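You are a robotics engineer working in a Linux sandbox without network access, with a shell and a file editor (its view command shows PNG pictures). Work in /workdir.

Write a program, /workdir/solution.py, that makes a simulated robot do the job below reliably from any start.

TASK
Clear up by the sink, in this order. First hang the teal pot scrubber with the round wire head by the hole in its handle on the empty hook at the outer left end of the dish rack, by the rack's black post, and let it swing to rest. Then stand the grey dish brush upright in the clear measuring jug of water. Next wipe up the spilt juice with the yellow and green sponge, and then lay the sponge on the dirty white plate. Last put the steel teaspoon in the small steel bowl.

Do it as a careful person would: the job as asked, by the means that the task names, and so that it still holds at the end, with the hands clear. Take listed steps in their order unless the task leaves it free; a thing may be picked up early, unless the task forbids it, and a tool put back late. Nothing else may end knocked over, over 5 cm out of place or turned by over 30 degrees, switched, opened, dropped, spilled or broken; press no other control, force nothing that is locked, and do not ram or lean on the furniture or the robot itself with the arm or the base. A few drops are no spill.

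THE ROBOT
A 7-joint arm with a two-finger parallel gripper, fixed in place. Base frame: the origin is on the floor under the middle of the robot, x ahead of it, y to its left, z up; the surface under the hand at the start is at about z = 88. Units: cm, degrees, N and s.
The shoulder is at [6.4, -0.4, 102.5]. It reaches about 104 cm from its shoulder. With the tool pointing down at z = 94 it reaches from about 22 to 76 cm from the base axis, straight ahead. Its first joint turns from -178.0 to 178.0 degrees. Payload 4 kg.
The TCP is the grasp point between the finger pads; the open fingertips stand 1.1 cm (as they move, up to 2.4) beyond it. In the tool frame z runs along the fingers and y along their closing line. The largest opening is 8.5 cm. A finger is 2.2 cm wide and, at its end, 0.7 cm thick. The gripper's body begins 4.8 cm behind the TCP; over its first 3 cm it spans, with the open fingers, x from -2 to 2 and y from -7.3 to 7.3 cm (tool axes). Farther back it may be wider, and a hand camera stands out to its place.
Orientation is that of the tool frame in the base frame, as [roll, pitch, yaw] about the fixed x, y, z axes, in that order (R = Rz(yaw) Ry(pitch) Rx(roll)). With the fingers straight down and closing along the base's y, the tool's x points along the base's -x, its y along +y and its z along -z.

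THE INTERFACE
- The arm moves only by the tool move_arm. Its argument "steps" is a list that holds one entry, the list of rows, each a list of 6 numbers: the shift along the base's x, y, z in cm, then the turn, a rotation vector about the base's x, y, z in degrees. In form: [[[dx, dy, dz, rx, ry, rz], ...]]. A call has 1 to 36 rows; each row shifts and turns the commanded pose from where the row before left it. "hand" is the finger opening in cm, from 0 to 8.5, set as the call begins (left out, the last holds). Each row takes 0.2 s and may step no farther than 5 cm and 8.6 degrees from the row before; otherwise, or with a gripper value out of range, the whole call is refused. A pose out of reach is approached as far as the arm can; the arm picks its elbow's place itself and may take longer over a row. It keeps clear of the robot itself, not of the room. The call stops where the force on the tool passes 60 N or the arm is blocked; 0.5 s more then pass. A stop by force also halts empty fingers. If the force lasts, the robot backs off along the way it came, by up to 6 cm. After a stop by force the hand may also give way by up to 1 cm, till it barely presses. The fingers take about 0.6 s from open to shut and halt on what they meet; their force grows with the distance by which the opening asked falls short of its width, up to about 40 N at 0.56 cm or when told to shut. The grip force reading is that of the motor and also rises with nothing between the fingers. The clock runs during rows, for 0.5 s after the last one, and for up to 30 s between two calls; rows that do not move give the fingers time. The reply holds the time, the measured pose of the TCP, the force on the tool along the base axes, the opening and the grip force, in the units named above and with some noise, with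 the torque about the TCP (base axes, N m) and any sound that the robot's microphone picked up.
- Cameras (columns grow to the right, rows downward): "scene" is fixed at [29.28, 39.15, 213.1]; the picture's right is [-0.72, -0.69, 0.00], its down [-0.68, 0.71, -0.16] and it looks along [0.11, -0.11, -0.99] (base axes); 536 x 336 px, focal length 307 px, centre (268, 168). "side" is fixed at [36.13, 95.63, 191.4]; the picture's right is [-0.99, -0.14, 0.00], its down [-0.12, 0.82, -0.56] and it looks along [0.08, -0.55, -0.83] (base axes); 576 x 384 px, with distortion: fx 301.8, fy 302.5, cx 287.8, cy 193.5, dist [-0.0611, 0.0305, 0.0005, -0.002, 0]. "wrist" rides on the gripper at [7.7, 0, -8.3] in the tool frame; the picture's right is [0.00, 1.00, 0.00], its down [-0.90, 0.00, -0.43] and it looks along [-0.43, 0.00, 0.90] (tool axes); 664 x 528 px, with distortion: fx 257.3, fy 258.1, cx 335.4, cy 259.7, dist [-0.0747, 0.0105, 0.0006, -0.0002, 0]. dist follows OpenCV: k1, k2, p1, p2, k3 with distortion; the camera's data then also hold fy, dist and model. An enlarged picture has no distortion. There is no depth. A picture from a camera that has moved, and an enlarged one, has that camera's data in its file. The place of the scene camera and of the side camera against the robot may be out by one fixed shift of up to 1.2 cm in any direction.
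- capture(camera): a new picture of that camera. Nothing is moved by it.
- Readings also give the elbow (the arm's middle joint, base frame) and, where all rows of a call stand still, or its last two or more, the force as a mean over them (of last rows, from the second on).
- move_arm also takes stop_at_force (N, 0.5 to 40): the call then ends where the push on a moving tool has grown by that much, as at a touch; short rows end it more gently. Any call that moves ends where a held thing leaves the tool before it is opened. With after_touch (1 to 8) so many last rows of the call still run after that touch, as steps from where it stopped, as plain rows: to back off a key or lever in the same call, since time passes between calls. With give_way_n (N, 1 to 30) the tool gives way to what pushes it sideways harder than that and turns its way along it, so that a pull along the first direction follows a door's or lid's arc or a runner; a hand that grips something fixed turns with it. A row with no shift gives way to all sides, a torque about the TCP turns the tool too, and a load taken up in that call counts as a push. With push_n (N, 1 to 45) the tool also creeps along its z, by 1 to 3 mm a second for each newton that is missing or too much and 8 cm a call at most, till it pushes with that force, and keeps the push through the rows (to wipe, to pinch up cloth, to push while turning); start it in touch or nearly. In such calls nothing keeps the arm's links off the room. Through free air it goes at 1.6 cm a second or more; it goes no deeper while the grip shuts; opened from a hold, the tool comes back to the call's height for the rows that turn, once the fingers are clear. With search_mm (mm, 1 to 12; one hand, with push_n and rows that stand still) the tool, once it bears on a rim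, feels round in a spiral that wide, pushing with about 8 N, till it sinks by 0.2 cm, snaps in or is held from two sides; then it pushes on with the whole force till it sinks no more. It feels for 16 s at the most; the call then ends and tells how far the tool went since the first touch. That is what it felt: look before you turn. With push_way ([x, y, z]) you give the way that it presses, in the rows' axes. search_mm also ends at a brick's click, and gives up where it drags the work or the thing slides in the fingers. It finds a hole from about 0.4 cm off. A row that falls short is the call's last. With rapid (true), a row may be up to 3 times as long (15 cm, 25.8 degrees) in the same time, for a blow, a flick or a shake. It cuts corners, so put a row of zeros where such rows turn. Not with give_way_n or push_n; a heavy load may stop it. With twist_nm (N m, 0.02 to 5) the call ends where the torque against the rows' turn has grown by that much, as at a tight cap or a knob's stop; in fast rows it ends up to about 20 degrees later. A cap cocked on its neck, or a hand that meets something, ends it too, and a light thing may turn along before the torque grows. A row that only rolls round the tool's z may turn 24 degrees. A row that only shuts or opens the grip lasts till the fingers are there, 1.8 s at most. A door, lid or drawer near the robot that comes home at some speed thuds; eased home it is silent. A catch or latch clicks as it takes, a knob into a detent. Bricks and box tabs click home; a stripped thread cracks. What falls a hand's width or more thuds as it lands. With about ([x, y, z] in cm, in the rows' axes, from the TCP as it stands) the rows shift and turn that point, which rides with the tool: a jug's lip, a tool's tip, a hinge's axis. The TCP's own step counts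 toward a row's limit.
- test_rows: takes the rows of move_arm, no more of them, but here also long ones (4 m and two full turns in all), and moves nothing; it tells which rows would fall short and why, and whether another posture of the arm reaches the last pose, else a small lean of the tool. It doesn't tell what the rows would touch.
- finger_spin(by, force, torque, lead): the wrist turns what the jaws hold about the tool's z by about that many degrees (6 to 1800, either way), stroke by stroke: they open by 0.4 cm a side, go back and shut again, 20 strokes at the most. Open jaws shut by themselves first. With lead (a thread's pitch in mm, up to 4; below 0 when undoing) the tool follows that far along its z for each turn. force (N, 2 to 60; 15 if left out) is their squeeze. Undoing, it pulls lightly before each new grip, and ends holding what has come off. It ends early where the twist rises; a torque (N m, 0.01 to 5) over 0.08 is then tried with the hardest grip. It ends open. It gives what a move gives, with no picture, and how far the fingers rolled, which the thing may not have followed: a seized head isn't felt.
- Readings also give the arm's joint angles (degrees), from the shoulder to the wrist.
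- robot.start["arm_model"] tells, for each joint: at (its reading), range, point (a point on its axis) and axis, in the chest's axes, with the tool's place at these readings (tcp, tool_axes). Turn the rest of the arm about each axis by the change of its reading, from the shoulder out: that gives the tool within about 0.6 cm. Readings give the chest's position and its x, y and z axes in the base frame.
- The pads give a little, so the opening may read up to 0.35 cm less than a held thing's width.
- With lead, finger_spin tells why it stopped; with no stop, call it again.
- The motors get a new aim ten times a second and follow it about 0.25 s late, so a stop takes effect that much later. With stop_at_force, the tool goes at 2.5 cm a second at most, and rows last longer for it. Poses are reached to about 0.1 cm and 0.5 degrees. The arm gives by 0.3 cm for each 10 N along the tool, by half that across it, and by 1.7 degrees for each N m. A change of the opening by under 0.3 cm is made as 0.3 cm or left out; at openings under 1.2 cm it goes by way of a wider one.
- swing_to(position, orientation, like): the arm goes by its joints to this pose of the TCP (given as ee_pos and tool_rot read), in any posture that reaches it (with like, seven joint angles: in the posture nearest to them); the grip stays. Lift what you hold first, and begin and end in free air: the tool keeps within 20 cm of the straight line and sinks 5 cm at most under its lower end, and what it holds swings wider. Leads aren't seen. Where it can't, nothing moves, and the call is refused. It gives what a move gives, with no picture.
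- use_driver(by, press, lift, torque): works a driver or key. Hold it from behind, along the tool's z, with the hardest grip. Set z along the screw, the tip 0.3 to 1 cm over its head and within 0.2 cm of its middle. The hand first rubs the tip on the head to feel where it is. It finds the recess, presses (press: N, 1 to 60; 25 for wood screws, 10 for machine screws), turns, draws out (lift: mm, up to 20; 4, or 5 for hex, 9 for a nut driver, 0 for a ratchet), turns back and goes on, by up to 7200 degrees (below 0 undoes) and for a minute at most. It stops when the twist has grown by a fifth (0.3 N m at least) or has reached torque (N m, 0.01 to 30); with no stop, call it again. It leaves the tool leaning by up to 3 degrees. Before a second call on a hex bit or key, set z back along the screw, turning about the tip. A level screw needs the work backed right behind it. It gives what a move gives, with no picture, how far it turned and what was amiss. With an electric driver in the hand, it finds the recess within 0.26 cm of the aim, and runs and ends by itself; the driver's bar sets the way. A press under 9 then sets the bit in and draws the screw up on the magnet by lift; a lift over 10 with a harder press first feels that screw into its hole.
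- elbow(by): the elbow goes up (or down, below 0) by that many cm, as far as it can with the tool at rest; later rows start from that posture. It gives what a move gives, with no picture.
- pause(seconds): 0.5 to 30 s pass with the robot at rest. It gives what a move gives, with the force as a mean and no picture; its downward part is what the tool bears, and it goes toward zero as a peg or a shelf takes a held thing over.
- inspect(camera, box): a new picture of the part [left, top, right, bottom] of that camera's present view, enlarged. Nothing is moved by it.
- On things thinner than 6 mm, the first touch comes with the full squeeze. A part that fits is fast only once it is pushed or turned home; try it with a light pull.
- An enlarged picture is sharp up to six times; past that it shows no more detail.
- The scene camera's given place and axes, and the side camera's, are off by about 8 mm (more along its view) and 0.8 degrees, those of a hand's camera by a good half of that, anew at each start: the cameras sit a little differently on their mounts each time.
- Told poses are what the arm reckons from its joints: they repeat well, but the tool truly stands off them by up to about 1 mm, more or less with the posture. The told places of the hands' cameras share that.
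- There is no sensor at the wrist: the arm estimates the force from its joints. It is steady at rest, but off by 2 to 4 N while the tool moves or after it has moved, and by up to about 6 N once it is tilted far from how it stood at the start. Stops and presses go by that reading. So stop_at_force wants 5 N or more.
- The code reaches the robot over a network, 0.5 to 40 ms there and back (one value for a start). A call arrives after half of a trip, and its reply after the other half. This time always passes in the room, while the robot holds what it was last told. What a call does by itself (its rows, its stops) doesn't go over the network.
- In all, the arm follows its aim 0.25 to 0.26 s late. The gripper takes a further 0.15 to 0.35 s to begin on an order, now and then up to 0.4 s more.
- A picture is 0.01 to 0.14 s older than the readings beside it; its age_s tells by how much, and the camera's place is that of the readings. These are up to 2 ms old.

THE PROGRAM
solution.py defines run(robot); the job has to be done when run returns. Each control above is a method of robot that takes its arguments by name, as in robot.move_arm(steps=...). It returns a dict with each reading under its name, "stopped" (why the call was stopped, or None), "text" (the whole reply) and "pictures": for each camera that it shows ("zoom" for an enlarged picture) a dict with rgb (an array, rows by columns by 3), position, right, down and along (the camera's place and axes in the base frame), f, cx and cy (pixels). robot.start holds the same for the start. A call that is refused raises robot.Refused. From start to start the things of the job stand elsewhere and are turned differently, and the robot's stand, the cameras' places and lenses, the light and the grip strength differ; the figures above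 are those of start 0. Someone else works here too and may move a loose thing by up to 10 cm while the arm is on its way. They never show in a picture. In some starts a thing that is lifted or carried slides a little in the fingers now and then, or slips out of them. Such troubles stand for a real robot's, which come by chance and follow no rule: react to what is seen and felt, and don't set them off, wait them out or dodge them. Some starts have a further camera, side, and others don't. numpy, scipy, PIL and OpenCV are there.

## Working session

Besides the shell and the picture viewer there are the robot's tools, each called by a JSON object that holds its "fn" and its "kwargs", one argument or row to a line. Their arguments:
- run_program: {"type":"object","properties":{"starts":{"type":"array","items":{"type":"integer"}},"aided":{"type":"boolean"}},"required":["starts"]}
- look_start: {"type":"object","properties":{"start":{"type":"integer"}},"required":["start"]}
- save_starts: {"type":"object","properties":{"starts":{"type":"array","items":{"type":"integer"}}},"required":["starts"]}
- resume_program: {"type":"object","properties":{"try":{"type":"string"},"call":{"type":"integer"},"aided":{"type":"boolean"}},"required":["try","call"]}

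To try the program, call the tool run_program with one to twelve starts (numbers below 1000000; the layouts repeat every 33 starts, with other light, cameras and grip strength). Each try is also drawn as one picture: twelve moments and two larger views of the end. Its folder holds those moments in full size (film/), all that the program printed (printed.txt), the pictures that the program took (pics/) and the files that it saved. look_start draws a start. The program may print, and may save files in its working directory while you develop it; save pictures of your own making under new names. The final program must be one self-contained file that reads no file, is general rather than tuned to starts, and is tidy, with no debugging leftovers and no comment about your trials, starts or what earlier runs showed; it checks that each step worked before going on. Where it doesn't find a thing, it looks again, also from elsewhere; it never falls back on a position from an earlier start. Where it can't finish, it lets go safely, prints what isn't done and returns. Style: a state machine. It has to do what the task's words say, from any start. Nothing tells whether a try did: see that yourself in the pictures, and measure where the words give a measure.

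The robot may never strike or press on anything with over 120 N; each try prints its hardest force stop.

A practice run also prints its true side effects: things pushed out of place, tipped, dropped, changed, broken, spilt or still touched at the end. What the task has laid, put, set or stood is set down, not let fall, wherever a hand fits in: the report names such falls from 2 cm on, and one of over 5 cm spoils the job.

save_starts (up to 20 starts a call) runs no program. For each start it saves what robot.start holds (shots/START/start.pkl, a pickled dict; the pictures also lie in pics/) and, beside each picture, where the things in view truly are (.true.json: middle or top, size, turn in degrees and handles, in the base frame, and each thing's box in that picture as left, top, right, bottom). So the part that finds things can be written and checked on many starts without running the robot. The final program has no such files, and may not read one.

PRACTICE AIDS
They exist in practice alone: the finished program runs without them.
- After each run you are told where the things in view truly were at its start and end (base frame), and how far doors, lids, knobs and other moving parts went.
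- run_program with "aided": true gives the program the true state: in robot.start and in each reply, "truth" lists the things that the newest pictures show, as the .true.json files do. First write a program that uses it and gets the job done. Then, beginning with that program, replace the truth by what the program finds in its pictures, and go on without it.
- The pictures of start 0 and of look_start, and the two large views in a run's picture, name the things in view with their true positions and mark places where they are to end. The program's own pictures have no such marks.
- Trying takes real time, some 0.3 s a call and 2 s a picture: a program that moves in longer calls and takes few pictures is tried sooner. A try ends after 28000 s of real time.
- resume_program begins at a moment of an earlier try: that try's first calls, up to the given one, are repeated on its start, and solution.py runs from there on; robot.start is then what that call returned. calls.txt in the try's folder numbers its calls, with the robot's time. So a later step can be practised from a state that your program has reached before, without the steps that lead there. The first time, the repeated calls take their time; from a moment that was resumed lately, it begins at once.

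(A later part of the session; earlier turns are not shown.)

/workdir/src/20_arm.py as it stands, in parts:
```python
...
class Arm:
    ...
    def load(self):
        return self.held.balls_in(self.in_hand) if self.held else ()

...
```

{"fn": "run_program", "kwargs": {
  "starts": [100,101,102,103,104,105,106,107,108,109,110,111]
}}

```text
start 100: the program ran to its end; ended at 289 s after 166 calls; force stops 0; side effects: none; picture: runs/033_start100/film.png
truly, at the start (base frame, cm): pot scrubber middle [36.5, 17.9, 89.4], turned 0.0 degrees; can opener hook top [86.0, 8.0, 116.7], turned -90.0 degrees; dish brush middle [65.8, 51.4, 90.0], turned 89.0 degrees; sponge middle [54.3, 47.6, 89.6]; lunch plate middle [34.1, 60.3, 89.0], turned 87.0 degrees; teaspoon middle [27.3, 31.0, 88.7], turned 79.0 degrees; steel bowl middle [81.6, -5.0, 90.7], turned -90.0 degrees; plastic beaker middle [64.5, 29.6, 97.7], turned -90.0 degrees
truly, at the end (base frame, cm): pot scrubber middle [85.6, 8.1, 105.3], turned 77.0 degrees; can opener hook top [86.0, 8.0, 116.7], turned -90.0 degrees; dish brush middle [52.5, -0.8, 99.1], turned -41.0 degrees; sponge middle [34.5, 60.5, 90.2]; lunch plate middle [34.1, 60.3, 89.0], turned 87.0 degrees; teaspoon middle [79.8, -7.2, 91.8], turned 102.0 degrees; steel bowl middle [80.0, -4.6, 90.7], turned -92.0 degrees; measuring jug middle [55.3, -1.2, 95.2], turned 78.0 degrees; patterned bowl middle [79.6, -5.9, 127.3], turned 94.0 degrees; rice bowl middle [79.6, -1.8, 128.1], turned -66.0 degrees; marbled dish middle [80.3, -11.8, 128.6], turned 96.0 degrees; ribbed glass middle [84.4, -20.0, 130.3], turned -90.0 degrees; tap spout middle [79.2, -29.5, 114.0], turned to 0.0 degrees (shut 0.0, open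 35.0)
truly, parts that move: tap spout turns from 0 (shut) to 35 (open) degrees: 0 at the start, 0 to 0 on the way, 0 at the end; cutlery drawer slides from 0 (shut) to 420 (open) mm: 0 at the start, 0 to 0 on the way, 0 at the end; utensil drawer slides from 0 (shut) to 420 (open) mm: 0 at the start, 0 to 0 on the way, 0 at the end; spray bottle trigger turns from 0 (shut) to 20 (open) degrees: -0 at the start, -0 to -0 on the way, -0 at the end; kettle switch turns from 0 (shut) to 14 (open) degrees: 0 at the start, 0 to 0 on the way, 0 at the end; tea drawer slides from 0 (shut) to 420 (open) mm: 0 at the start, 0 to 0 on the way, 0 at the end; tap lever turns from 0 (shut) to 48 (open) degrees: 0 at the start, 0 to 0 on the way, 0 at the end

start 101: the program ran to its end; ended at 295 s after 170 calls; force stops 0; side effects: none; picture: runs/033_start101/film.png
truly, at the start (base frame, cm): pot scrubber middle [41.5, 17.9, 89.4], turned 0.0 degrees; can opener hook top [91.0, 8.0, 116.7], turned -90.0 degrees; dish brush middle [67.5, 47.2, 90.0], turned 1.0 degrees; sponge middle [64.0, 39.5, 89.6]; lunch plate middle [59.1, 63.2, 89.0], turned -86.0 degrees; teaspoon middle [32.5, 30.0, 88.7], turned -93.0 degrees; steel bowl middle [86.5, -5.0, 90.7], turned -90.0 degrees; measuring jug middle [57.0, 11.8, 95.2], turned -58.0 degrees
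truly, at the end (base frame, cm): pot scrubber middle [90.7, 8.1, 105.3], turned 83.0 degrees; can opener hook top [91.0, 8.0, 116.7], turned -90.0 degrees; dish brush middle [58.3, 14.4, 99.9], turned -137.0 degrees; sponge middle [60.2, 63.7, 90.2]; lunch plate middle [59.1, 63.2, 89.0], turned -86.0 degrees; teaspoon middle [86.1, -7.4, 91.8], turned 91.0 degrees; steel bowl middle [85.4, -5.1, 90.7], turned -93.0 degrees; measuring jug middle [57.0, 11.8, 95.2], turned -58.0 degrees; patterned bowl middle [84.6, -5.9, 127.3], turned 94.0 degrees; rice bowl middle [84.6, -1.9, 128.1], turned -66.0 degrees; marbled dish middle [85.3, -11.8, 128.6], turned 96.0 degrees
truly, parts that move: cutlery drawer slides from 0 (shut) to 420 (open) mm: 0 at the start, 0 to 0 on the way, 0 at the end; utensil drawer slides from 0 (shut) to 420 (open) mm: 0 at the start, 0 to 0 on the way, 0 at the end; tea drawer slides from 0 (shut) to 420 (open) mm: 0 at the start, 0 to 0 on the way, 0 at the end; spray bottle trigger turns from 0 (shut) to 20 (open) degrees: -0 at the start, -0 to -0 on the way, -0 at the end; kettle switch turns from 0 (shut) to 14 (open) degrees: 0 at the start, 0 to 0 on the way, 0 at the end; tap spout turns from 0 (shut) to 35 (open) degrees: 0 at the start, 0 to 0 on the way, 0 at the end; tap lever turns from 0 (shut) to 48 (open) degrees: 0 at the start, 0 to 0 on the way, 0 at the end

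start 102: the program ran to its end; ended at 269 s after 163 calls; force stops 0; side effects: none; picture: runs/033_start102/film.png
truly, at the start (base frame, cm): pot scrubber middle [36.5, 12.9, 89.4], turned 0.0 degrees; can opener hook top [86.0, 3.0, 116.7], turned -90.0 degrees; dish brush middle [62.5, 42.2, 90.0], turned 1.0 degrees; sponge middle [60.4, 52.5, 89.6]; lunch plate middle [36.0, 57.5, 89.0], turned 10.0 degrees; teaspoon middle [29.2, 32.6, 88.7], turned 53.0 degrees; steel bowl middle [81.5, -10.0, 90.7], turned -90.0 degrees; plastic beaker middle [64.5, 24.6, 97.7], turned -90.0 degrees
truly, at the end (base frame, cm): pot scrubber middle [85.6, 3.0, 105.4], turned 90.0 degrees; can opener hook top [86.0, 3.0, 116.7], turned -90.0 degrees; dish brush middle [57.9, -2.5, 99.6], turned -44.0 degrees; sponge middle [35.6, 57.4, 90.2]; lunch plate middle [36.0, 57.5, 89.0], turned 10.0 degrees; teaspoon middle [80.1, -11.4, 91.6], turned 102.0 degrees; steel bowl middle [80.5, -9.8, 90.7], turned -89.0 degrees; measuring jug middle [59.9, -2.6, 95.2], turned 96.0 degrees; rice bowl middle [79.6, -6.9, 128.1], turned -66.0 degrees; patterned bowl middle [79.6, -10.9, 127.3], turned 94.0 degrees; marbled dish middle [80.3, -16.8, 128.6], turned 96.0 degrees; salt spoon middle [72.1, 15.7, 97.6], turned -115.0 degrees
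truly, parts that move: cutlery drawer slides from 0 (shut) to 420 (open) mm: 0 at the start, 0 to 0 on the way, 0 at the end; utensil drawer slides from 0 (shut) to 420 (open) mm: 0 at the start, 0 to 0 on the way, 0 at the end; spray bottle trigger turns from 0 (shut) to 20 (open) degrees: -0 at the start, -0 to -0 on the way, -0 at the end; tap spout turns from 0 (shut) to 35 (open) degrees: 0 at the start, 0 to 0 on the way, 0 at the end; tea drawer slides from 0 (shut) to 420 (open) mm: 0 at the start, 0 to 0 on the way, 0 at the end; kettle switch turns from 0 (shut) to 14 (open) degrees: 0 at the start, 0 to 0 on the way, 0 at the end; tap lever turns from 0 (shut) to 48 (open) degrees: 0 at the start, 0 to 0 on the way, 0 at the end

start 103: the program ran to its end; ended at 267 s after 152 calls; force stops 0; side effects: none; picture: runs/033_start103/film.png
truly, at the start (base frame, cm): pot scrubber middle [31.5, -7.1, 89.4], turned 0.0 degrees; can opener hook top [81.0, -17.0, 116.7], turned -90.0 degrees; dish brush middle [59.6, 40.7, 90.0], turned 107.0 degrees; sponge middle [56.5, 17.8, 89.6]; lunch plate middle [36.1, 35.1, 89.0], turned -163.0 degrees; teaspoon middle [23.3, 8.5, 88.7], turned -97.0 degrees; steel bowl middle [76.5, -30.0, 90.7], turned -90.0 degrees; plastic beaker middle [59.5, 4.6, 97.7], turned -90.0 degrees; measuring jug middle [51.8, -11.8, 95.2], turned 83.0 degrees; plastic beaker middle [59.5, 4.6, 94.3], turned -90.0 degrees; salt spoon middle [67.1, -4.3, 97.6], turned -115.0 degrees; sugar jar lid middle [66.7, 2.7, 98.1], turned -90.0 degrees; salt jar lid middle [67.1, -4.3, 98.3], turned -90.0 degrees; sugar jar middle [66.7, 2.7, 93.2], turned -90.0 degrees
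truly, at the end (base frame, cm): pot scrubber middle [80.7, -16.9, 105.3], turned 83.0 degrees; can opener hook top [81.0, -17.0, 116.7], turned -90.0 degrees; dish brush middle [50.0, -10.6, 99.1], turned -63.0 degrees; sponge middle [36.0, 35.4, 90.2]; lunch plate middle [36.1, 35.1, 89.0], turned -163.0 degrees; teaspoon middle [77.3, -26.8, 92.0], turned -117.0 degrees; steel bowl middle [76.5, -30.0, 90.7], turned -90.0 degrees; measuring jug middle [51.8, -11.8, 95.2], turned 83.0 degrees; rice bowl middle [74.6, -26.9, 128.1], turned -66.0 degrees; patterned bowl middle [74.6, -30.9, 127.3], turned 94.0 degrees; marbled dish middle [75.3, -36.8, 128.6], turned 96.0 degrees; salt spoon middle [67.1, -4.3, 97.6], turned -115.0 degrees; salt jar lid middle [67.1, -4.3, 98.3], turned -90.0 degrees; plastic beaker middle [59.5, 4.6, 97.7], turned -90.0 degrees
truly, parts that move: tap spout turns from 0 (shut) to 35 (open) degrees: 0 at the start, 0 to 0 on the way, 0 at the end; cutlery drawer slides from 0 (shut) to 420 (open) mm: 0 at the start, 0 to 0 on the way, 0 at the end; utensil drawer slides from 0 (shut) to 420 (open) mm: 0 at the start, 0 to 0 on the way, 0 at the end; spray bottle trigger turns from 0 (shut) to 20 (open) degrees: -0 at the start, -0 to -0 on the way, -0 at the end; kettle switch turns from 0 (shut) to 14 (open) degrees: 0 at the start, 0 to 0 on the way, 0 at the end; tea drawer slides from 0 (shut) to 420 (open) mm: 0 at the start, 0 to 0 on the way, 0 at the end

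start 104: the program ran to its end; ended at 276 s after 160 calls; force stops 0; side effects: none; picture: runs/033_start104/film.png
truly, at the start (base frame, cm): pot scrubber middle [41.5, 17.9, 89.4], turned 0.0 degrees; can opener hook top [91.0, 8.0, 116.7], turned -90.0 degrees; dish brush middle [67.5, 47.2, 90.0], turned 1.0 degrees; sponge middle [60.0, 39.5, 89.6]; lunch plate middle [38.0, 55.2, 89.0], turned 84.0 degrees; teaspoon middle [36.0, 35.0, 88.7], turned -90.0 degrees; steel bowl middle [86.5, -5.0, 90.7], turned -90.0 degrees
truly, at the end (base frame, cm): pot scrubber middle [90.7, 7.9, 105.3], turned 82.0 degrees; can opener hook top [91.0, 8.0, 116.7], turned -90.0 degrees; dish brush middle [57.2, 3.8, 99.7], turned -83.0 degrees; sponge middle [38.0, 55.3, 90.2]; lunch plate middle [38.0, 55.2, 89.0], turned 84.0 degrees; teaspoon middle [87.5, -8.4, 92.0], turned 108.0 degrees; steel bowl middle [86.5, -5.0, 90.7], turned -90.0 degrees; measuring jug middle [57.4, 2.7, 95.2], turned 95.0 degrees; patterned bowl middle [84.6, -5.9, 127.3], turned 94.0 degrees; rice bowl middle [84.6, -1.9, 128.1], turned -66.0 degrees; marbled dish middle [85.3, -11.8, 128.6], turned 96.0 degrees
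truly, parts that move: cutlery drawer slides from 0 (shut) to 420 (open) mm: 0 at the start, 0 to 0 on the way, 0 at the end; utensil drawer slides from 0 (shut) to 420 (open) mm: 0 at the start, 0 to 0 on the way, 0 at the end; tea drawer slides from 0 (shut) to 420 (open) mm: 0 at the start, 0 to 0 on the way, 0 at the end; kettle switch turns from 0 (shut) to 14 (open) degrees: 0 at the start, 0 to 0 on the way, 0 at the end; tap spout turns from 0 (shut) to 35 (open) degrees: 0 at the start, 0 to 0 on the way, 0 at the end; tap lever turns from 0 (shut) to 48 (open) degrees: 0 at the start, 0 to 0 on the way, 0 at the end; spray bottle trigger turns from 0 (shut) to 20 (open) degrees: -0 at the start, -0 to -0 on the way, -0 at the end; right cup cupboard door turns from 0 (shut) to 90 (open) degrees: 0 at the start, 0 to 0 on the way, 0 at the end
survey: the arm was stopped: the arm was blocked (arm near the robot's body); the commanded pose is now the measured one
survey: the arm was stopped: the arm was blocked (arm near the robot's body); the commanded pose is now the measured one

start 105: the program ran to its end; ended at 343 s after 189 calls; force stops 0; side effects: none; picture: runs/033_start105/film.png
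truly, at the start (base frame, cm): pot scrubber middle [41.5, 12.9, 89.4], turned 0.0 degrees; can opener hook top [91.0, 3.0, 116.7], turned -90.0 degrees; dish brush middle [71.2, 50.3, 90.0], turned -94.0 degrees; sponge middle [60.7, 54.1, 89.6]; lunch plate middle [40.9, 52.9, 89.0], turned 171.0 degrees; teaspoon middle [33.0, 27.0, 88.7], turned -96.0 degrees; steel bowl middle [86.5, -10.0, 90.7], turned -90.0 degrees
truly, at the end (base frame, cm): pot scrubber middle [90.7, 2.9, 105.3], turned 93.0 degrees; can opener hook top [91.0, 3.0, 116.7], turned -90.0 degrees; dish brush middle [62.4, -0.3, 99.3], turned -30.0 degrees; sponge middle [41.0, 53.6, 90.2]; lunch plate middle [40.9, 52.9, 89.0], turned 171.0 degrees; teaspoon middle [85.3, -6.9, 91.8], turned -109.0 degrees; steel bowl middle [85.1, -9.6, 90.7], turned -86.0 degrees; measuring jug middle [63.5, -2.2, 95.2], turned -158.0 degrees; patterned bowl middle [84.6, -10.9, 127.3], turned 94.0 degrees; rice bowl middle [84.6, -6.9, 128.1], turned -66.0 degrees; marbled dish middle [85.3, -16.8, 128.6], turned 96.0 degrees
truly, parts that move: cutlery drawer slides from 0 (shut) to 420 (open) mm: 0 at the start, 0 to 0 on the way, 0 at the end; utensil drawer slides from 0 (shut) to 420 (open) mm: 0 at the start, 0 to 0 on the way, 0 at the end; spray bottle trigger turns from 0 (shut) to 20 (open) degrees: -0 at the start, -0 to -0 on the way, -0 at the end; kettle switch turns from 0 (shut) to 14 (open) degrees: 0 at the start, 0 to 0 on the way, 0 at the end; kettle lid turns from 0 (shut) to 82 (open) degrees: -0 at the start, -0 to -0 on the way, -0 at the end; tap spout turns from 0 (shut) to 35 (open) degrees: 0 at the start, 0 to 0 on the way, 0 at the end; tap lever turns from 0 (shut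) to 48 (open) degrees: 0 at the start, 0 to 0 on the way, 0 at the end; soap pump slides from 0 (shut) to 12 (open) mm: -0 at the start, -0 to -0 on the way, -0 at the end
pick: the arm was stopped: the arm was blocked (hand on something outside); the commanded pose is now the measured one

start 106: the program ran to its end; ended at 263 s after 147 calls; force stops 0; side effects: none; picture: runs/033_start106/film.png
truly, at the start (base frame, cm): pot scrubber middle [36.5, 7.9, 89.4], turned 0.0 degrees; can opener hook top [86.0, -2.0, 116.7], turned -90.0 degrees; dish brush middle [62.5, 37.2, 90.0], turned 1.0 degrees; sponge middle [57.0, 48.3, 89.6]; lunch plate middle [35.1, 49.2, 89.0], turned 105.0 degrees; teaspoon middle [29.1, 27.7, 88.7], turned 90.0 degrees; steel bowl middle [81.6, -15.0, 90.7], turned -90.0 degrees; plastic beaker middle [64.5, 19.6, 97.7], turned -90.0 degrees; plastic beaker middle [64.5, 19.6, 94.3], turned -90.0 degrees; salt spoon middle [72.1, 10.7, 97.6], turned -115.0 degrees; sugar jar lid middle [71.7, 17.7, 98.1], turned -90.0 degrees; salt jar lid middle [72.1, 10.7, 98.3], turned -90.0 degrees; measuring jug middle [58.3, -5.5, 95.2], turned -92.0 degrees; sugar jar middle [71.7, 17.7, 93.2], turned -90.0 degrees; salt jar middle [72.1, 10.7, 93.2], turned -90.0 degrees
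truly, at the end (base frame, cm): pot scrubber middle [85.7, -1.9, 105.3], turned 83.0 degrees; can opener hook top [86.0, -2.0, 116.7], turned -90.0 degrees; dish brush middle [55.3, -4.0, 99.1], turned -4.0 degrees; sponge middle [35.3, 49.2, 90.2]; lunch plate middle [35.1, 49.2, 89.0], turned 105.0 degrees; teaspoon middle [82.9, -18.8, 92.2], turned 109.0 degrees; steel bowl middle [81.5, -15.0, 90.7], turned -90.0 degrees; measuring jug middle [58.4, -5.5, 95.2], turned -92.0 degrees; rice bowl middle [79.6, -11.8, 128.1], turned -66.0 degrees; patterned bowl middle [79.6, -15.9, 127.3], turned 94.0 degrees; marbled dish middle [80.3, -21.8, 128.6], turned 96.0 degrees
truly, parts that move: cutlery drawer slides from 0 (shut) to 420 (open) mm: 0 at the start, 0 to 0 on the way, 0 at the end; utensil drawer slides from 0 (shut) to 420 (open) mm: 0 at the start, 0 to 0 on the way, 0 at the end; spray bottle trigger turns from 0 (shut) to 20 (open) degrees: -0 at the start, -0 to -0 on the way, -0 at the end; tea drawer slides from 0 (shut) to 420 (open) mm: 0 at the start, 0 to 0 on the way, 0 at the end; kettle switch turns from 0 (shut) to 14 (open) degrees: 0 at the start, 0 to 0 on the way, 0 at the end; tap spout turns from 0 (shut) to 35 (open) degrees: 0 at the start, 0 to 0 on the way, 0 at the end; tap lever turns from 0 (shut) to 48 (open) degrees: 0 at the start, 0 to 0 on the way, 0 at the end

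start 107: the program ran to its end; ended at 445 s after 221 calls; force stops 0; side effects: sponge was laid on the spill, not wiped over it; picture: runs/033_start107/film.png
truly, at the start (base frame, cm): pot scrubber middle [36.5, 17.9, 89.4], turned 0.0 degrees; can opener hook top [86.0, 8.0, 116.7], turned -90.0 degrees; dish brush middle [62.5, 47.2, 90.0], turned 1.0 degrees; sponge middle [49.4, 57.0, 89.6]; lunch plate middle [32.0, 64.6, 89.0], turned 89.0 degrees; teaspoon middle [31.3, 45.6, 88.7], turned 119.0 degrees; steel bowl middle [81.6, -5.0, 90.7], turned -90.0 degrees
truly, at the end (base frame, cm): pot scrubber middle [43.7, 18.4, 89.4], turned 0.0 degrees; can opener hook top [86.0, 8.0, 116.7], turned -90.0 degrees; dish brush middle [62.5, 47.2, 90.0], turned 1.0 degrees; sponge middle [49.4, 57.0, 89.6]; lunch plate middle [32.0, 64.6, 89.0], turned 89.0 degrees; teaspoon middle [31.3, 45.6, 88.7], turned 119.0 degrees; steel bowl middle [81.6, -5.0, 90.7], turned -90.0 degrees; rice bowl middle [79.6, -1.8, 128.1], turned -66.0 degrees; patterned bowl middle [79.6, -5.9, 127.3], turned 94.0 degrees; measuring jug middle [58.6, 12.5, 95.2], turned 74.0 degrees; marbled dish middle [80.3, -11.8, 128.6], turned 96.0 degrees; ribbed glass middle [84.4, -20.0, 130.3], turned -90.0 degrees; salt spoon middle [72.1, 20.7, 97.6], turned -115.0 degrees
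truly, parts that move: tap spout turns from 0 (shut) to 35 (open) degrees: 0 at the start, 0 to 0 on the way, 0 at the end; cutlery drawer slides from 0 (shut) to 420 (open) mm: 0 at the start, 0 to 0 on the way, 0 at the end; utensil drawer slides from 0 (shut) to 420 (open) mm: 0 at the start, 0 to 0 on the way, 0 at the end; tap lever turns from 0 (shut) to 48 (open) degrees: 0 at the start, 0 to 0 on the way, 0 at the end
hang: the hole missed the hook
hang: the hole missed the hook
hang: the hole missed the hook
hang: the hole missed the hook
hang: the hole missed the hook
hang: the hole missed the hook
hang: the hole missed the hook
hang: the hole missed the hook
hang: the hole missed the hook
hang: the hole missed the hook
not done: hang the pot scrubber on the hook
not done: stand the dish brush in the jug
not done: wipe up the juice
not done: lay the sponge on the plate
not done: put the teaspoon in the bowl

start 108: the program ran to its end; ended at 265 s after 150 calls; force stops 0; side effects: none; picture: runs/033_start108/film.png
truly, at the start (base frame, cm): pot scrubber middle [36.5, 27.9, 89.4], turned 0.0 degrees; can opener hook top [86.0, 18.0, 116.7], turned -90.0 degrees; dish brush middle [62.5, 57.2, 90.0], turned 1.0 degrees; sponge middle [55.0, 49.5, 89.6]; lunch plate middle [43.8, 73.2, 89.0], turned 14.0 degrees; teaspoon middle [32.8, 48.2, 88.7], turned -70.0 degrees; steel bowl middle [81.6, 5.0, 90.7], turned -90.0 degrees
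truly, at the end (base frame, cm): pot scrubber middle [85.8, 18.1, 105.3], turned 83.0 degrees; can opener hook top [86.0, 18.0, 116.7], turned -90.0 degrees; dish brush middle [53.4, 20.8, 99.8], turned -116.0 degrees; sponge middle [44.5, 72.4, 90.2]; lunch plate middle [43.8, 73.2, 89.0], turned 14.0 degrees; teaspoon middle [81.2, 1.0, 92.1], turned 102.0 degrees; steel bowl middle [80.3, 4.8, 90.7], turned -91.0 degrees; patterned bowl middle [79.6, 4.1, 127.3], turned 94.0 degrees; marbled dish middle [80.3, -1.8, 128.6], turned 96.0 degrees; rice bowl middle [79.6, 8.1, 128.1], turned -66.0 degrees; measuring jug middle [53.1, 17.8, 95.2], turned -39.0 degrees; tap spout middle [79.2, -19.5, 114.0], turned to 0.0 degrees (shut 0.0, open 35.0); ribbed glass middle [84.4, -10.0, 130.3], turned -90.0 degrees; ringed plate middle [79.4, -29.1, 131.8], turned 90.0 degrees
truly, parts that move: tap spout turns from 0 (shut) to 35 (open) degrees: 0 at the start, 0 to 0 on the way, 0 at the end; cutlery drawer slides from 0 (shut) to 420 (open) mm: 0 at the start, 0 to 0 on the way, 0 at the end; utensil drawer slides from 0 (shut) to 420 (open) mm: 0 at the start, 0 to 0 on the way, 0 at the end; tea drawer slides from 0 (shut) to 420 (open) mm: 0 at the start, 0 to 0 on the way, 0 at the end; kettle switch turns from 0 (shut) to 14 (open) degrees: 0 at the start, 0 to 0 on the way, 0 at the end; tap lever turns from 0 (shut) to 48 (open) degrees: 0 at the start, 0 to 0 on the way, 0 at the end

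start 109: the program ran to its end; ended at 255 s after 150 calls; force stops 0; side effects: none; picture: runs/033_start109/film.png
truly, at the start (base frame, cm): pot scrubber middle [36.5, 17.9, 89.4], turned 0.0 degrees; can opener hook top [86.0, 8.0, 116.7], turned -90.0 degrees; dish brush middle [56.5, 58.6, 90.0], turned 114.0 degrees; sponge middle [55.0, 39.5, 89.6]; lunch plate middle [34.4, 59.3, 89.0], turned -80.0 degrees; teaspoon middle [26.1, 32.2, 88.7], turned 83.0 degrees; steel bowl middle [81.6, -5.0, 90.7], turned -90.0 degrees; measuring jug middle [51.2, 2.1, 95.2], turned 81.0 degrees; plastic beaker middle [64.5, 29.6, 97.7], turned -90.0 degrees
truly, at the end (base frame, cm): pot scrubber middle [85.7, 8.0, 105.3], turned 82.0 degrees; can opener hook top [86.0, 8.0, 116.7], turned -90.0 degrees; dish brush middle [49.7, 3.4, 99.1], turned -61.0 degrees; sponge middle [34.8, 58.8, 90.2]; lunch plate middle [34.4, 59.3, 89.0], turned -80.0 degrees; teaspoon middle [80.7, -7.2, 91.8], turned 106.0 degrees; steel bowl middle [80.3, -4.8, 90.7], turned -93.0 degrees; measuring jug middle [51.2, 2.1, 95.2], turned 81.0 degrees; patterned bowl middle [79.6, -5.9, 127.3], turned 94.0 degrees; marbled dish middle [80.3, -11.8, 128.6], turned 96.0 degrees; rice bowl middle [79.6, -1.8, 128.1], turned -66.0 degrees; tap spout middle [79.2, -29.5, 114.0], turned to 0.0 degrees (shut 0.0, open 35.0); ribbed glass middle [84.4, -20.0, 130.3], turned -90.0 degrees
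truly, parts that move: tap spout turns from 0 (shut) to 35 (open) degrees: 0 at the start, 0 to 0 on the way, 0 at the end; cutlery drawer slides from 0 (shut) to 420 (open) mm: 0 at the start, 0 to 0 on the way, 0 at the end; utensil drawer slides from 0 (shut) to 420 (open) mm: 0 at the start, 0 to 0 on the way, 0 at the end; spray bottle trigger turns from 0 (shut) to 20 (open) degrees: -0 at the start, -0 to -0 on the way, -0 at the end; tea drawer slides from 0 (shut) to 420 (open) mm: 0 at the start, 0 to 0 on the way, 0 at the end; tap lever turns from 0 (shut) to 48 (open) degrees: 0 at the start, 0 to 0 on the way, 0 at the end

start 110: the program ran to its end; ended at 292 s after 178 calls; force stops 0; side effects: none; picture: runs/033_start110/film.png
truly, at the start (base frame, cm): pot scrubber middle [38.5, -13.2, 89.4], turned -45.0 degrees; can opener hook top [66.5, -55.1, 116.7], turned -135.0 degrees; dish brush middle [77.6, -10.8, 90.0], turned -44.0 degrees; sponge middle [66.8, -10.9, 89.6]; lunch plate middle [77.5, 11.2, 89.0], turned 47.0 degrees; teaspoon middle [41.6, 0.3, 88.7], turned -133.0 degrees; steel bowl middle [54.1, -61.2, 90.7], turned -135.0 degrees; plastic beaker middle [66.5, -24.7, 97.7], turned -135.0 degrees; measuring jug middle [46.9, -43.2, 95.2], turned -32.0 degrees; plastic beaker middle [66.5, -24.7, 94.3], turned -135.0 degrees
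truly, at the end (base frame, cm): pot scrubber middle [66.2, -54.9, 105.3], turned 50.0 degrees; can opener hook top [66.5, -55.1, 116.7], turned -135.0 degrees; dish brush middle [45.5, -39.6, 99.2], turned -96.0 degrees; sponge middle [77.1, 11.8, 90.2]; lunch plate middle [77.5, 11.2, 89.0], turned 47.0 degrees; teaspoon middle [56.0, -58.5, 91.9], turned -151.0 degrees; steel bowl middle [53.4, -60.0, 90.7], turned -132.0 degrees; patterned bowl middle [52.1, -60.4, 127.3], turned 49.0 degrees; rice bowl middle [55.0, -57.6, 128.1], turned -111.0 degrees; marbled dish middle [48.4, -65.1, 128.6], turned 51.0 degrees; measuring jug middle [46.9, -43.2, 95.2], turned -32.0 degrees
truly, parts that move: cutlery drawer slides from 0 (shut) to 420 (open) mm: 0 at the start, 0 to 0 on the way, 0 at the end; utensil drawer slides from 0 (shut) to 420 (open) mm: 0 at the start, 0 to 0 on the way, 0 at the end; tea drawer slides from 0 (shut) to 420 (open) mm: 0 at the start, 0 to 0 on the way, 0 at the end; kettle switch turns from 0 (shut) to 14 (open) degrees: 0 at the start, 0 to 0 on the way, 0 at the end; spray bottle trigger turns from 0 (shut) to 20 (open) degrees: -0 at the start, -0 to -0 on the way, -0 at the end; tap spout turns from 0 (shut) to 35 (open) degrees: 0 at the start, 0 to 0 on the way, 0 at the end
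pick: the pot scrubber is no longer where it was

start 111: the program ran to its end; ended at 288 s after 166 calls; force stops 0; side effects: none; picture: runs/033_start111/film.png
truly, at the start (base frame, cm): pot scrubber middle [36.5, 12.9, 89.4], turned 0.0 degrees; can opener hook top [86.0, 3.0, 116.7], turned -90.0 degrees; dish brush middle [62.5, 42.2, 90.0], turned 1.0 degrees; sponge middle [53.2, 31.5, 89.6]; lunch plate middle [36.1, 58.9, 89.0], turned -12.0 degrees; teaspoon middle [27.1, 28.1, 88.7], turned -107.0 degrees; steel bowl middle [81.6, -10.0, 90.7], turned -90.0 degrees; measuring jug middle [57.2, 0.7, 95.2], turned -71.0 degrees
truly, at the end (base frame, cm): pot scrubber middle [85.5, 3.0, 105.4], turned 89.0 degrees; can opener hook top [86.0, 3.0, 116.7], turned -90.0 degrees; dish brush middle [53.7, 1.8, 99.1], turned -3.0 degrees; sponge middle [36.6, 58.9, 90.2]; lunch plate middle [36.1, 58.9, 89.0], turned -12.0 degrees; teaspoon middle [81.2, -13.2, 91.9], turned 94.0 degrees; steel bowl middle [80.4, -10.3, 90.7], turned -94.0 degrees; measuring jug middle [57.2, 0.7, 95.2], turned -71.0 degrees; patterned bowl middle [79.6, -10.9, 127.3], turned 94.0 degrees; rice bowl middle [79.6, -6.8, 128.1], turned -66.0 degrees; marbled dish middle [80.3, -16.8, 128.6], turned 96.0 degrees; ribbed glass middle [84.4, -25.0, 130.3], turned -90.0 degrees
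truly, parts that move: cutlery drawer slides from 0 (shut) to 420 (open) mm: 0 at the start, 0 to 0 on the way, 0 at the end; utensil drawer slides from 0 (shut) to 420 (open) mm: 0 at the start, 0 to 0 on the way, 0 at the end; spray bottle trigger turns from 0 (shut) to 20 (open) degrees: -0 at the start, -0 to -0 on the way, -0 at the end; tea drawer slides from 0 (shut) to 420 (open) mm: 0 at the start, 0 to 0 on the way, 0 at the end; kettle switch turns from 0 (shut) to 14 (open) degrees: 0 at the start, 0 to 0 on the way, 0 at the end; tap spout turns from 0 (shut) to 35 (open) degrees: 0 at the start, 0 to 0 on the way, 0 at the end; tap lever turns from 0 (shut) to 48 (open) degrees: 0 at the start, 0 to 0 on the way, 0 at the end; left plate cupboard door turns from 0 (shut) to 90 (open) degrees: 0 at the start, 0 to 0 on the way, 0 at the end
```

View /workdir/runs/033_start107/film.png

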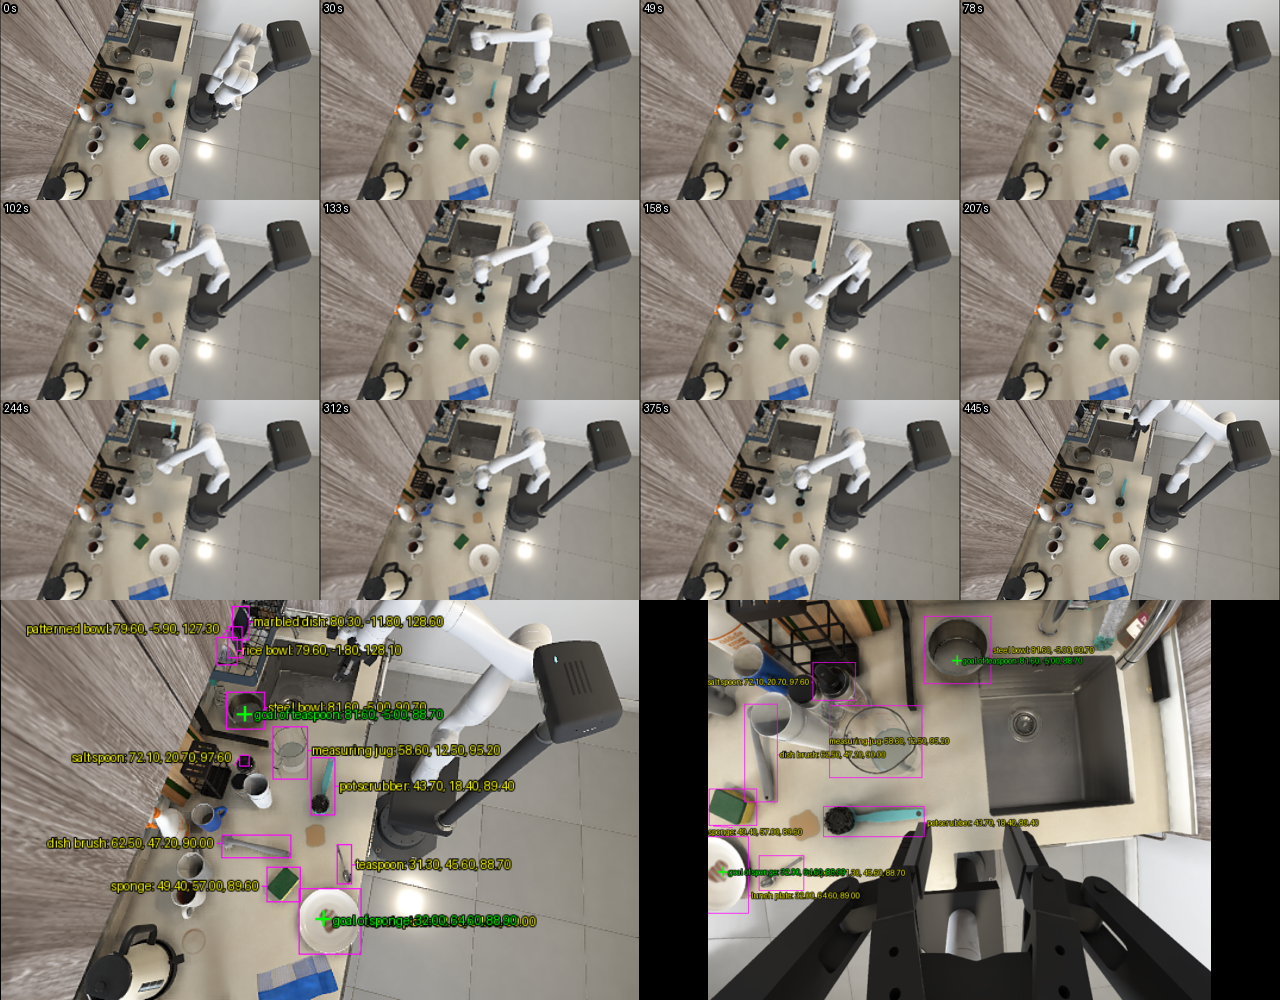

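```bash
cd /workdir; head -70 runs/033_start107/calls.txt | cut -c1-220; ls runs/033_start107/pics | head -60; cat dev/v.py
```

```text
1 1.3 s move_arm
2 3.5 s swing_to
3 5.8 s swing_to
4 8.6 s swing_to
5 8.6 s capture
6 10.8 s swing_to
7 10.8 s capture
8 12.9 s swing_to
9 12.9 s capture
10 23.9 s move_arm
11 26.8 s swing_to
12 29.7 s swing_to
13 32.5 s swing_to
14 32.5 s inspect
15 33.5 s move_arm
16 33.5 s inspect
17 34.6 s move_arm
18 34.6 s inspect
19 38.0 s swing_to
20 40.0 s swing_to
21 41.6 s move_arm
22 41.6 s capture
23 43.6 s move_arm
24 46.0 s move_arm
25 46.1 s capture
26 47.8 s move_arm
27 48.8 s pause
28 50.4 s move_arm
29 50.4 s capture
30 53.0 s swing_to
31 54.4 s swing_to
32 56.0 s swing_to
33 57.8 s swing_to
34 57.9 s capture
35 58.8 s move_arm
36 58.9 s capture
37 60.3 s move_arm
38 67.6 s move_arm
39 70.7 s move_arm
40 77.6 s move_arm
41 79.6 s move_arm
42 80.6 s swing_to
43 81.5 s swing_to
44 81.6 s capture
45 82.5 s move_arm
46 82.5 s capture
47 83.9 s move_arm
48 91.2 s move_arm
49 94.6 s move_arm
50 101.5 s move_arm
51 103.2 s move_arm
52 104.4 s swing_to
53 105.3 s swing_to
54 105.3 s capture
55 106.4 s move_arm
56 106.4 s capture
57 107.8 s move_arm
58 115.1 s move_arm
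59 118.2 s move_arm
60 125.1 s move_arm
61 126.9 s move_arm
62 129.2 s swing_to
63 131.6 s swing_to
64 132.9 s swing_to
65 136.6 s move_arm
66 138.9 s move_arm
67 140.0 s move_arm
68 141.1 s move_arm
69 142.8 s move_arm
70 143.9 s swing_to
000_scene.json
000_scene.png
000_side.json
000_side.png
000_wrist.json
000_wrist.png
006_wrist.json
006_wrist.png
009_wrist.json
009_wrist.png
011_wrist.json
011_wrist.png
018_zoom.json
018_zoom.png
020_zoom.json
020_zoom.png
022_zoom.json
022_zoom.png
027_wrist.json
027_wrist.png
031_wrist.json
031_wrist.png
036_wrist.json
036_wrist.png
042_wrist.json
042_wrist.png
044_wrist.json
044_wrist.png
055_wrist.json
055_wrist.png
057_wrist.json
057_wrist.png
068_wrist.json
068_wrist.png
070_wrist.json
070_wrist.png
091_wrist.json
091_wrist.png
095_wrist.json
095_wrist.png
099_wrist.json
099_wrist.png
105_wrist.json
105_wrist.png
107_wrist.json
107_wrist.png
117_wrist.json
117_wrist.png
119_wrist.json
119_wrist.png
138_wrist.json
138_wrist.png
141_wrist.json
141_wrist.png
146_wrist.json
146_wrist.png
151_wrist.json
151_wrist.png
153_wrist.json
153_wrist.png
# v.py scale cols run:call[-call] ...   pictures by the number of the robot call
from ds import *
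ims=[]
def bycall(run):
    L=entries(run); C=[int(x.split()[0]) for x in open(f'runs/{run}/calls.txt') if x.split()[-1] in('capture','inspect')]
    for l,c in zip(L,C): l['n']=c
    return L
if __name__=='__main__':
  for a in sys.argv[3:]:
    r,c=a.split(':'); run=r if '_' in r else sorted(glob.glob(f'runs/*_start{r}'))[-1][5:]; c=[int(x) for x in c.split('-')]
    for l in bycall(run):
        if c[0]<=l['n']<=c[-1]:
            im=cv2.imread(l['file']); im=cv2.resize(im,None,fx=float(sys.argv[1]),fy=float(sys.argv[1]),interpolation=cv2.INTER_AREA)
            ims.append(label(im,f"{run[9:]}:{l['n']} {'<'.join(x for x in l['stack'][:3] if x not in('g','held'))}"))
  grid(ims,int(sys.argv[2]))
```

```bash
cd /workdir; python - <<'EOF'
import cv2, numpy as np
fs=['006_wrist','009_wrist','011_wrist','018_zoom','020_zoom','022_zoom']
ims=[cv2.resize(cv2.imread(f'runs/033_start107/pics/{f}.png'),(600,477)) for f in fs]
cv2.imwrite('view/a.png',np.vstack([np.hstack(ims[:3]),np.hstack(ims[3:])]))
EOF
cat runs/033_start107/pics/018_zoom.json; echo; cat dev/st.py; ls runs/033_start107 dev shots | head -150
```

```text
{"position": [52.42, -9.0, 120.85], "right": [-0.9992, -0.0399, 0.0022], "down": [-0.03, 0.7135, -0.7001], "along": [0.0264, -0.6996, -0.714], "f": 560.4, "cx": -100.6, "cy": 651.9, "age_s": 0.048}
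# load a pickled job offline
from ds import *
import gzip
class Dummy:
    class Refused(Exception): pass
def load(run,call):
    TH={t.name:t for t in LOOKS}
    class U(pickle.Unpickler):
        def persistent_load(s,i): return Dummy if i=='robot' else None if i=='none' else STEPS[int(i[4:])] if i[:4]=='step' else globals()[i[4:]] if i[:4]=='type' else TH[i]
    job,name,known=U(gzip.open(f'runs/{run}/state_{call}.pkl')).load()
    for o in (job,job.sight):
        for k in [k for k in vars(o) if hasattr(type(o),k)]: delattr(o,k)
    set_posture(job,job.home)
    return job,name,known
def set_posture(job,q,opening=8.5):
    T=job.arm.kinematics.forward(q[None])[0][0]
    job.arm.reading={'ee_pos':T[:3,3],'tool_rot':Rotation.from_matrix(T[:3,:3]).as_euler('xyz',degrees=True),'joint angles':np.degrees(q),'grip_width':opening}
dev:
calib.py
dbg2.py
dbg3.py
dbg_path.py
ds.py
ds_patch.py
ed.py
exp1.py
exp2.py
exp3.py
exp4.py
exp5.py
exp_common.py
fake.py
final_v1.py
fing.py
fing2.py
fing3.py
geo.py
header.py
lib0.py
mech.py
mech2.py
mk_aided.sh
mk_dev.sh
mk_final.sh
mont.py
mount.pkl
mount_old.pkl
p.sh
r30.sh
room.py
show.py
st.py
survey_run.py
t1.py
t10.py
t11.py
t12.py
t13.py
t14.py
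t15.py
t16.py
t17.py
t18.py
t19.py
t2.py
t20.py
t21.py
t22.py
t23.py
t24.py
t25.py
t26.py
t27.py
t28.py
t29.py
t3.py
t30.py
t31.py
t32.py
t33.py
t34.py
t35.py
t36.py
t37.py
t38.py
t39.py
t4.py
t40.py
t41.py
t42.py
t5.py
t6.py
t7.py
t8.py
t9.py
trace_run.py
truth_run.py
truth_sight.py
v.py
vis.py

runs/033_start107:
calls.txt
film
film.png
pics
printed.txt
solution.py

shots:
0
1
10
11
12
13
14
15
16
17
18
19
2
20
21
22
23
24
25
26
27
28
29
3
30
31
32
4
5
6
7
8
9
```

View /workdir/view/a.png

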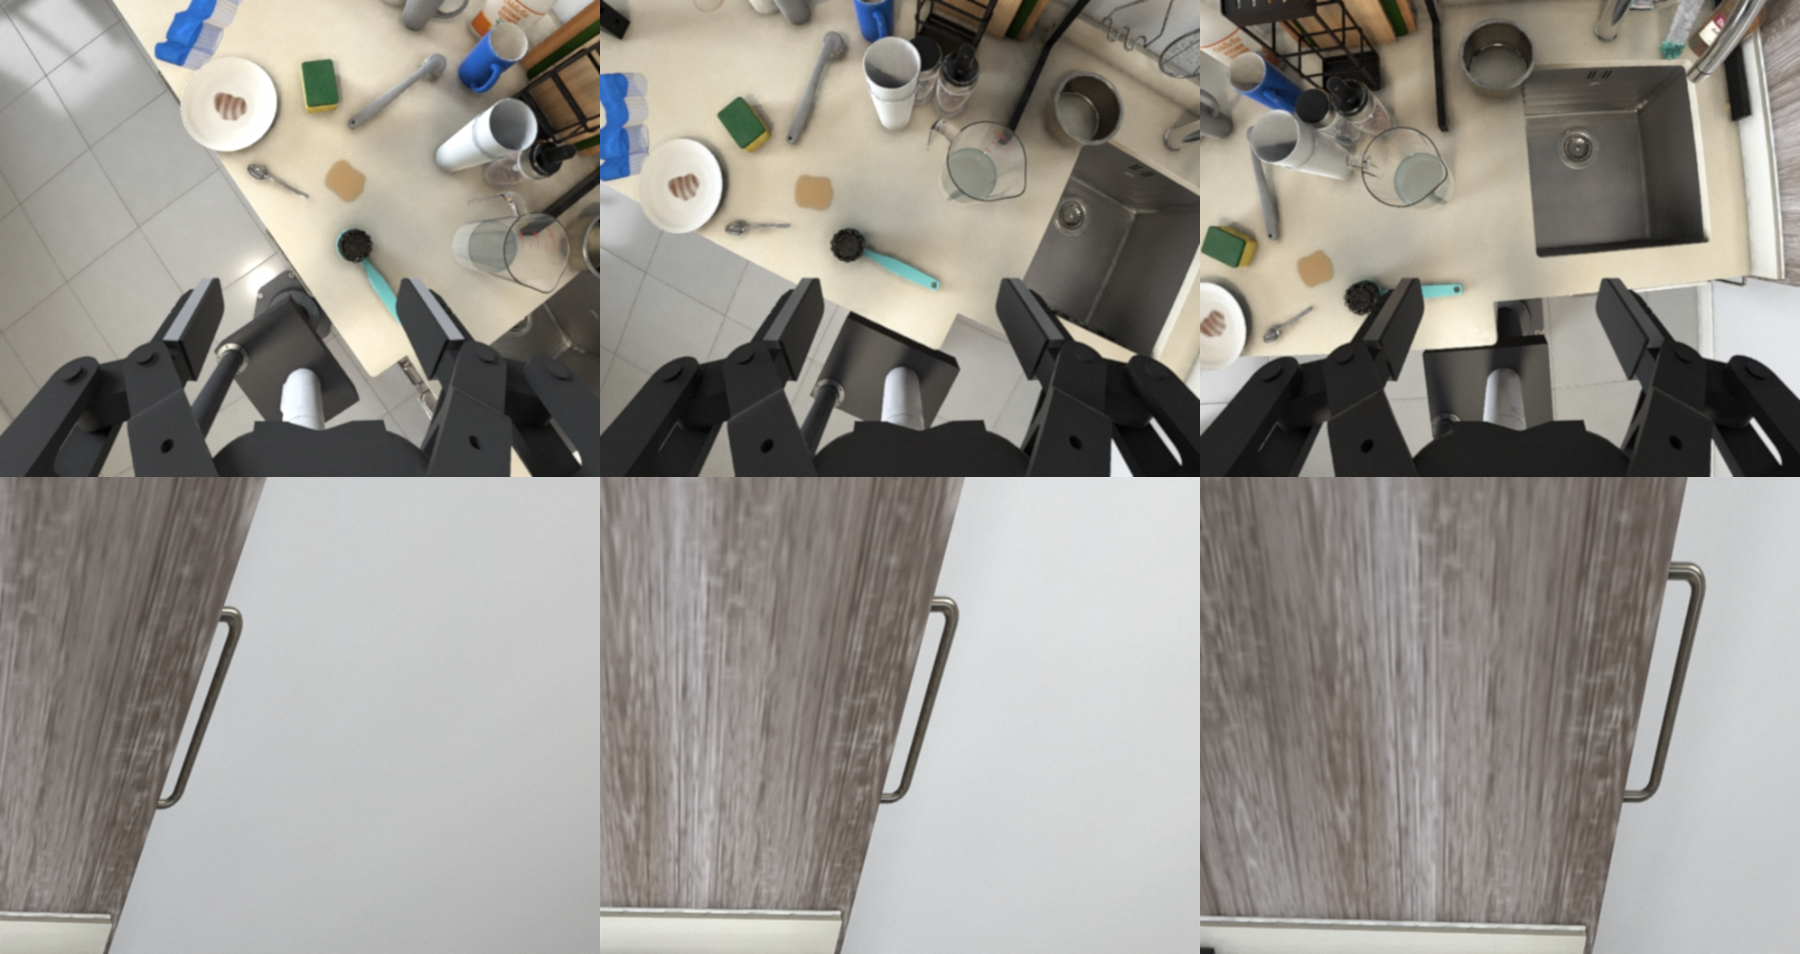

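```bash
cd /workdir; cat dev/ds.py; ls runs | awk -F_ '{print $1}' | uniq -c | tr '\n' ' '; python - <<'EOF'
import json,glob
for s in range(33):
    for f in glob.glob(f'shots/{s}/pics/*scene.true.json'):
        t=json.load(open(f))
        L=t if isinstance(t,list) else t.get('things',t)
        print(s,[(x.get('centre') or x.get('top'),x.get('yaw')) for x in L if 'hook' in x['name']],end='; ')
EOF
```

```text
from vis import *
def entries(run):
    L=json.load(open(glob.glob(f'runs/{run}/log*.json')[0]))
    fs=sorted(f for f in glob.glob(f'runs/{run}/pics/*.png') if not os.path.basename(f).startswith('000'))
    fs.sort(key=lambda f:int(os.path.basename(f).split('_')[0]))
    assert len(fs)==len(L),(run,len(fs),len(L))
    for l,f in zip(L,fs): l['file']=f; l['run']=run; l['call']=int(os.path.basename(f).split('_')[0])
    return L
RUNS=sorted(os.path.basename(os.path.dirname(f)) for f in glob.glob('runs/*/log.json'))
PADS_=PADS.outlines[0]
_M={}
def mounting(run):
    if os.path.exists('dev/mount.pkl') and not _M: _M.update(pickle.load(open('dev/mount.pkl','rb')))
    s=int(run.split('start')[1]) if isinstance(run,str) else run
    if s not in _M:
        p=Picture(data(f'runs/{run}/pics/000_wrist') if isinstance(run,str) else shot(s),CAMERA)
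        sc=lambda rows: p.fit(p.frame@shifts(rows)@inverse(CAMERA),PADS_)
        L=lattice(np.arange(-1.2,1.21,.1),np.arange(-1.2,1.21,.1),np.arange(-1.8,1.81,.15))
        _M[s]=inverse(p.tool)@p.frame@inverse(inverse(p.frame)@refine(lambda F:p.fit(F,PADS_),p.frame@shift(*L[np.argmax(sc(L))])@inverse(CAMERA),(.06,.06,.06,0,0,0))[0]@CAMERA); pickle.dump(_M,open('dev/mount.pkl','wb'))
    return _M[s]
NAMES={'pot scrubber':'pot scrubber','dish brush':'dish brush','sponge':'sponge','teaspoon':'teaspoon','measuring jug':'measuring jug','plate':'lunch plate','steel bowl':'steel bowl'}
def true_frame(T,name):
    fr=lambda t,d=0,yaw=0: shift(*t['centre'][:2],COUNTER)@turn(Z,t['yaw']+yaw)@shift(d)
    if name=='rack':
        if 'can opener hook' in T:
            h=T['can opener hook']; return shift(*h['top'][:2],COUNTER)@turn(Z,h['yaw']+90)@shift(-16,-0.8)
        return fr(T['steel bowl'],0,90)@shift(-11.5,12.2) if 'steel bowl' in T else None
    t=T.get(NAMES[name])
    if t is None: return None
    if name=='sponge':
        cs=np.array(t['corners'])[:,:2]; L=max([cs[1]-cs[0],cs[2]-cs[1]],key=np.linalg.norm); return shift(*t['centre'][:2],COUNTER)@turn(Z,heading(L))
    if name=='pot scrubber': return fr(t,-10.65,90)
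    return fr(t,-1.4 if name=='measuring jug' else 0)
def rectify(p,F,xs,ys,z,res,gamma=0.8,step=1,vertical=False):
    x=np.arange(*xs,res); y=np.arange(ys[1],ys[0],-res); XX,YY=np.meshgrid(x,y)
    zz=np.interp(XX,*z) if isinstance(z,tuple) else XX*0+z
    P=np.dstack([XX,zz,YY]) if vertical else np.dstack([XX,YY,zz])
    im=p.sample(canvas(p,1,gamma),p.project(carry(F,P)))
    for a in range(int(xs[0]),int(xs[1])+1):
        u=int((a-xs[0])/res)
        if a%step==0:
            cv2.putText(im,str(a),(u-5,10),0,.35,(0,0,255))
            for b in range(int(ys[0]),int(ys[1])+1):
                if b%step==0: v=int((ys[1]-b)/res); cv2.circle(im,(u,v),1,(0,0,255),-1); cv2.putText(im,str(b),(0,v+3),0,.35,(0,0,255))
    return im
np.set_printoptions(precision=2,suppress=True,linewidth=200)
import time
THINGS=dict(scrubber=SCRUBBER,brush=BRUSH,sponge=SPONGE,spoon=SPOON,jug=JUG,plate=PLATE,bowl=BOWL)
BYNAME={t.name:t for t in THINGS.values()}
class FakeArm:
    opening=8.5
    load=property(lambda s: s.held.balls_in(s.in_hand) if s.held else ())
def sight_of(run):
    s=int(run.split('start')[1]); S=Sight.__new__(Sight); S.mounting=mounting(run); S.counter=S.worktop=None; S.arm=FakeArm(); S.arm.held=None
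    sc=json.load(open(f'runs/{run}/pics/000_scene.json')); p,d=np.array(sc['position']),np.array(sc['along']); S.middle=p+d*(COUNTER-p[2])/d[2]
    L=entries(run); S.develop(data(L[0]['file'])); return S,L
def pic(S,l,past=True):
    S.arm.held=BYNAME.get(l['held']); S.arm.in_hand=np.array(l['in_hand']); S.arm.opening=l['opening']; S.arm.tool=np.array(l['tool'])
    return S.develop(data(l['file']),.5 if l['kind']=='zoom' else 1.,past)
def err(F,T,sym=360):
    if T is None or F is None: return None
    d=inverse(T)@F; a=(heading(d[:3,0])+sym/2)%sym-sym/2 if sym else 0
    return np.r_[d[:2,3],a]
SYM={SPONGE:180,PLATE:0,BOWL:0}
UT={'hang':SCRUBBER,'stan':BRUSH,'wipe':SPONGE,'lay ':SPONGE,'put ':SPOON}; VE={'stan':JUG,'lay ':PLATE,'put ':BOWL}
      1 003       1 004       1 005       1 006       1 007       1 008       1 009       1 010       1 011       3 012       1 013       1 014       5 015       3 016       3 017      12 018       1 019       1 020       2 021       1 022       3 023       1 024       6 025       3 026       3 027       9 028      12 029       6 030       2 032      12 033 0 [([86.0, 8.0, 116.7], -90.0)]; 1 [([86.0, 8.0, 116.7], -90.0)]; 2 [([91.0, 8.0, 116.7], -90.0)]; 3 [([86.0, 3.0, 116.7], -90.0)]; 4 [([81.0, -17.0, 116.7], -90.0)]; 5 [([91.0, 8.0, 116.7], -90.0)]; 6 [([91.0, 3.0, 116.7], -90.0)]; 7 [([86.0, -2.0, 116.7], -90.0)]; 8 [([86.0, 8.0, 116.7], -90.0)]; 9 [([86.0, 18.0, 116.7], -90.0)]; 10 [([86.0, 8.0, 116.7], -90.0)]; 11 [([66.5, -55.2, 116.7], -135.0)]; 12 [([86.0, 3.0, 116.7], -90.0)]; 13 [([86.0, -2.0, 116.7], -90.0)]; 14 [([86.0, -2.0, 116.7], -90.0)]; 15 [([86.0, 3.0, 116.7], -90.0)]; 16 [([86.0, 8.0, 116.7], -90.0)]; 17 [([86.0, 8.0, 116.7], -90.0)]; 18 [([86.0, 8.0, 116.7], -90.0)]; 19 [([86.0, 8.0, 116.7], -90.0)]; 20 [([13.0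, -81.0, 116.7], 180.0)]; 21 [([86.0, 8.0, 116.7], -90.0)]; 22 [([86.0, 8.0, 116.7], -90.0)]; 23 [([86.0, 8.0, 116.7], -90.0)]; 24 [([86.0, 8.0, 116.7], -90.0)]; 25 [([81.0, -17.0, 116.7], -90.0)]; 26 [([13.0, -81.0, 116.7], 180.0)]; 27 [([86.0, 3.0, 116.7], -90.0)]; 28 [([70.0, -58.7, 116.7], -135.0)]; 29 []; 30 [([86.0, -2.0, 116.7], -90.0)]; 31 [([91.0, 8.0, 116.7], -90.0)]; 32 [([91.0, 8.0, 116.7], -90.0)]; 
```

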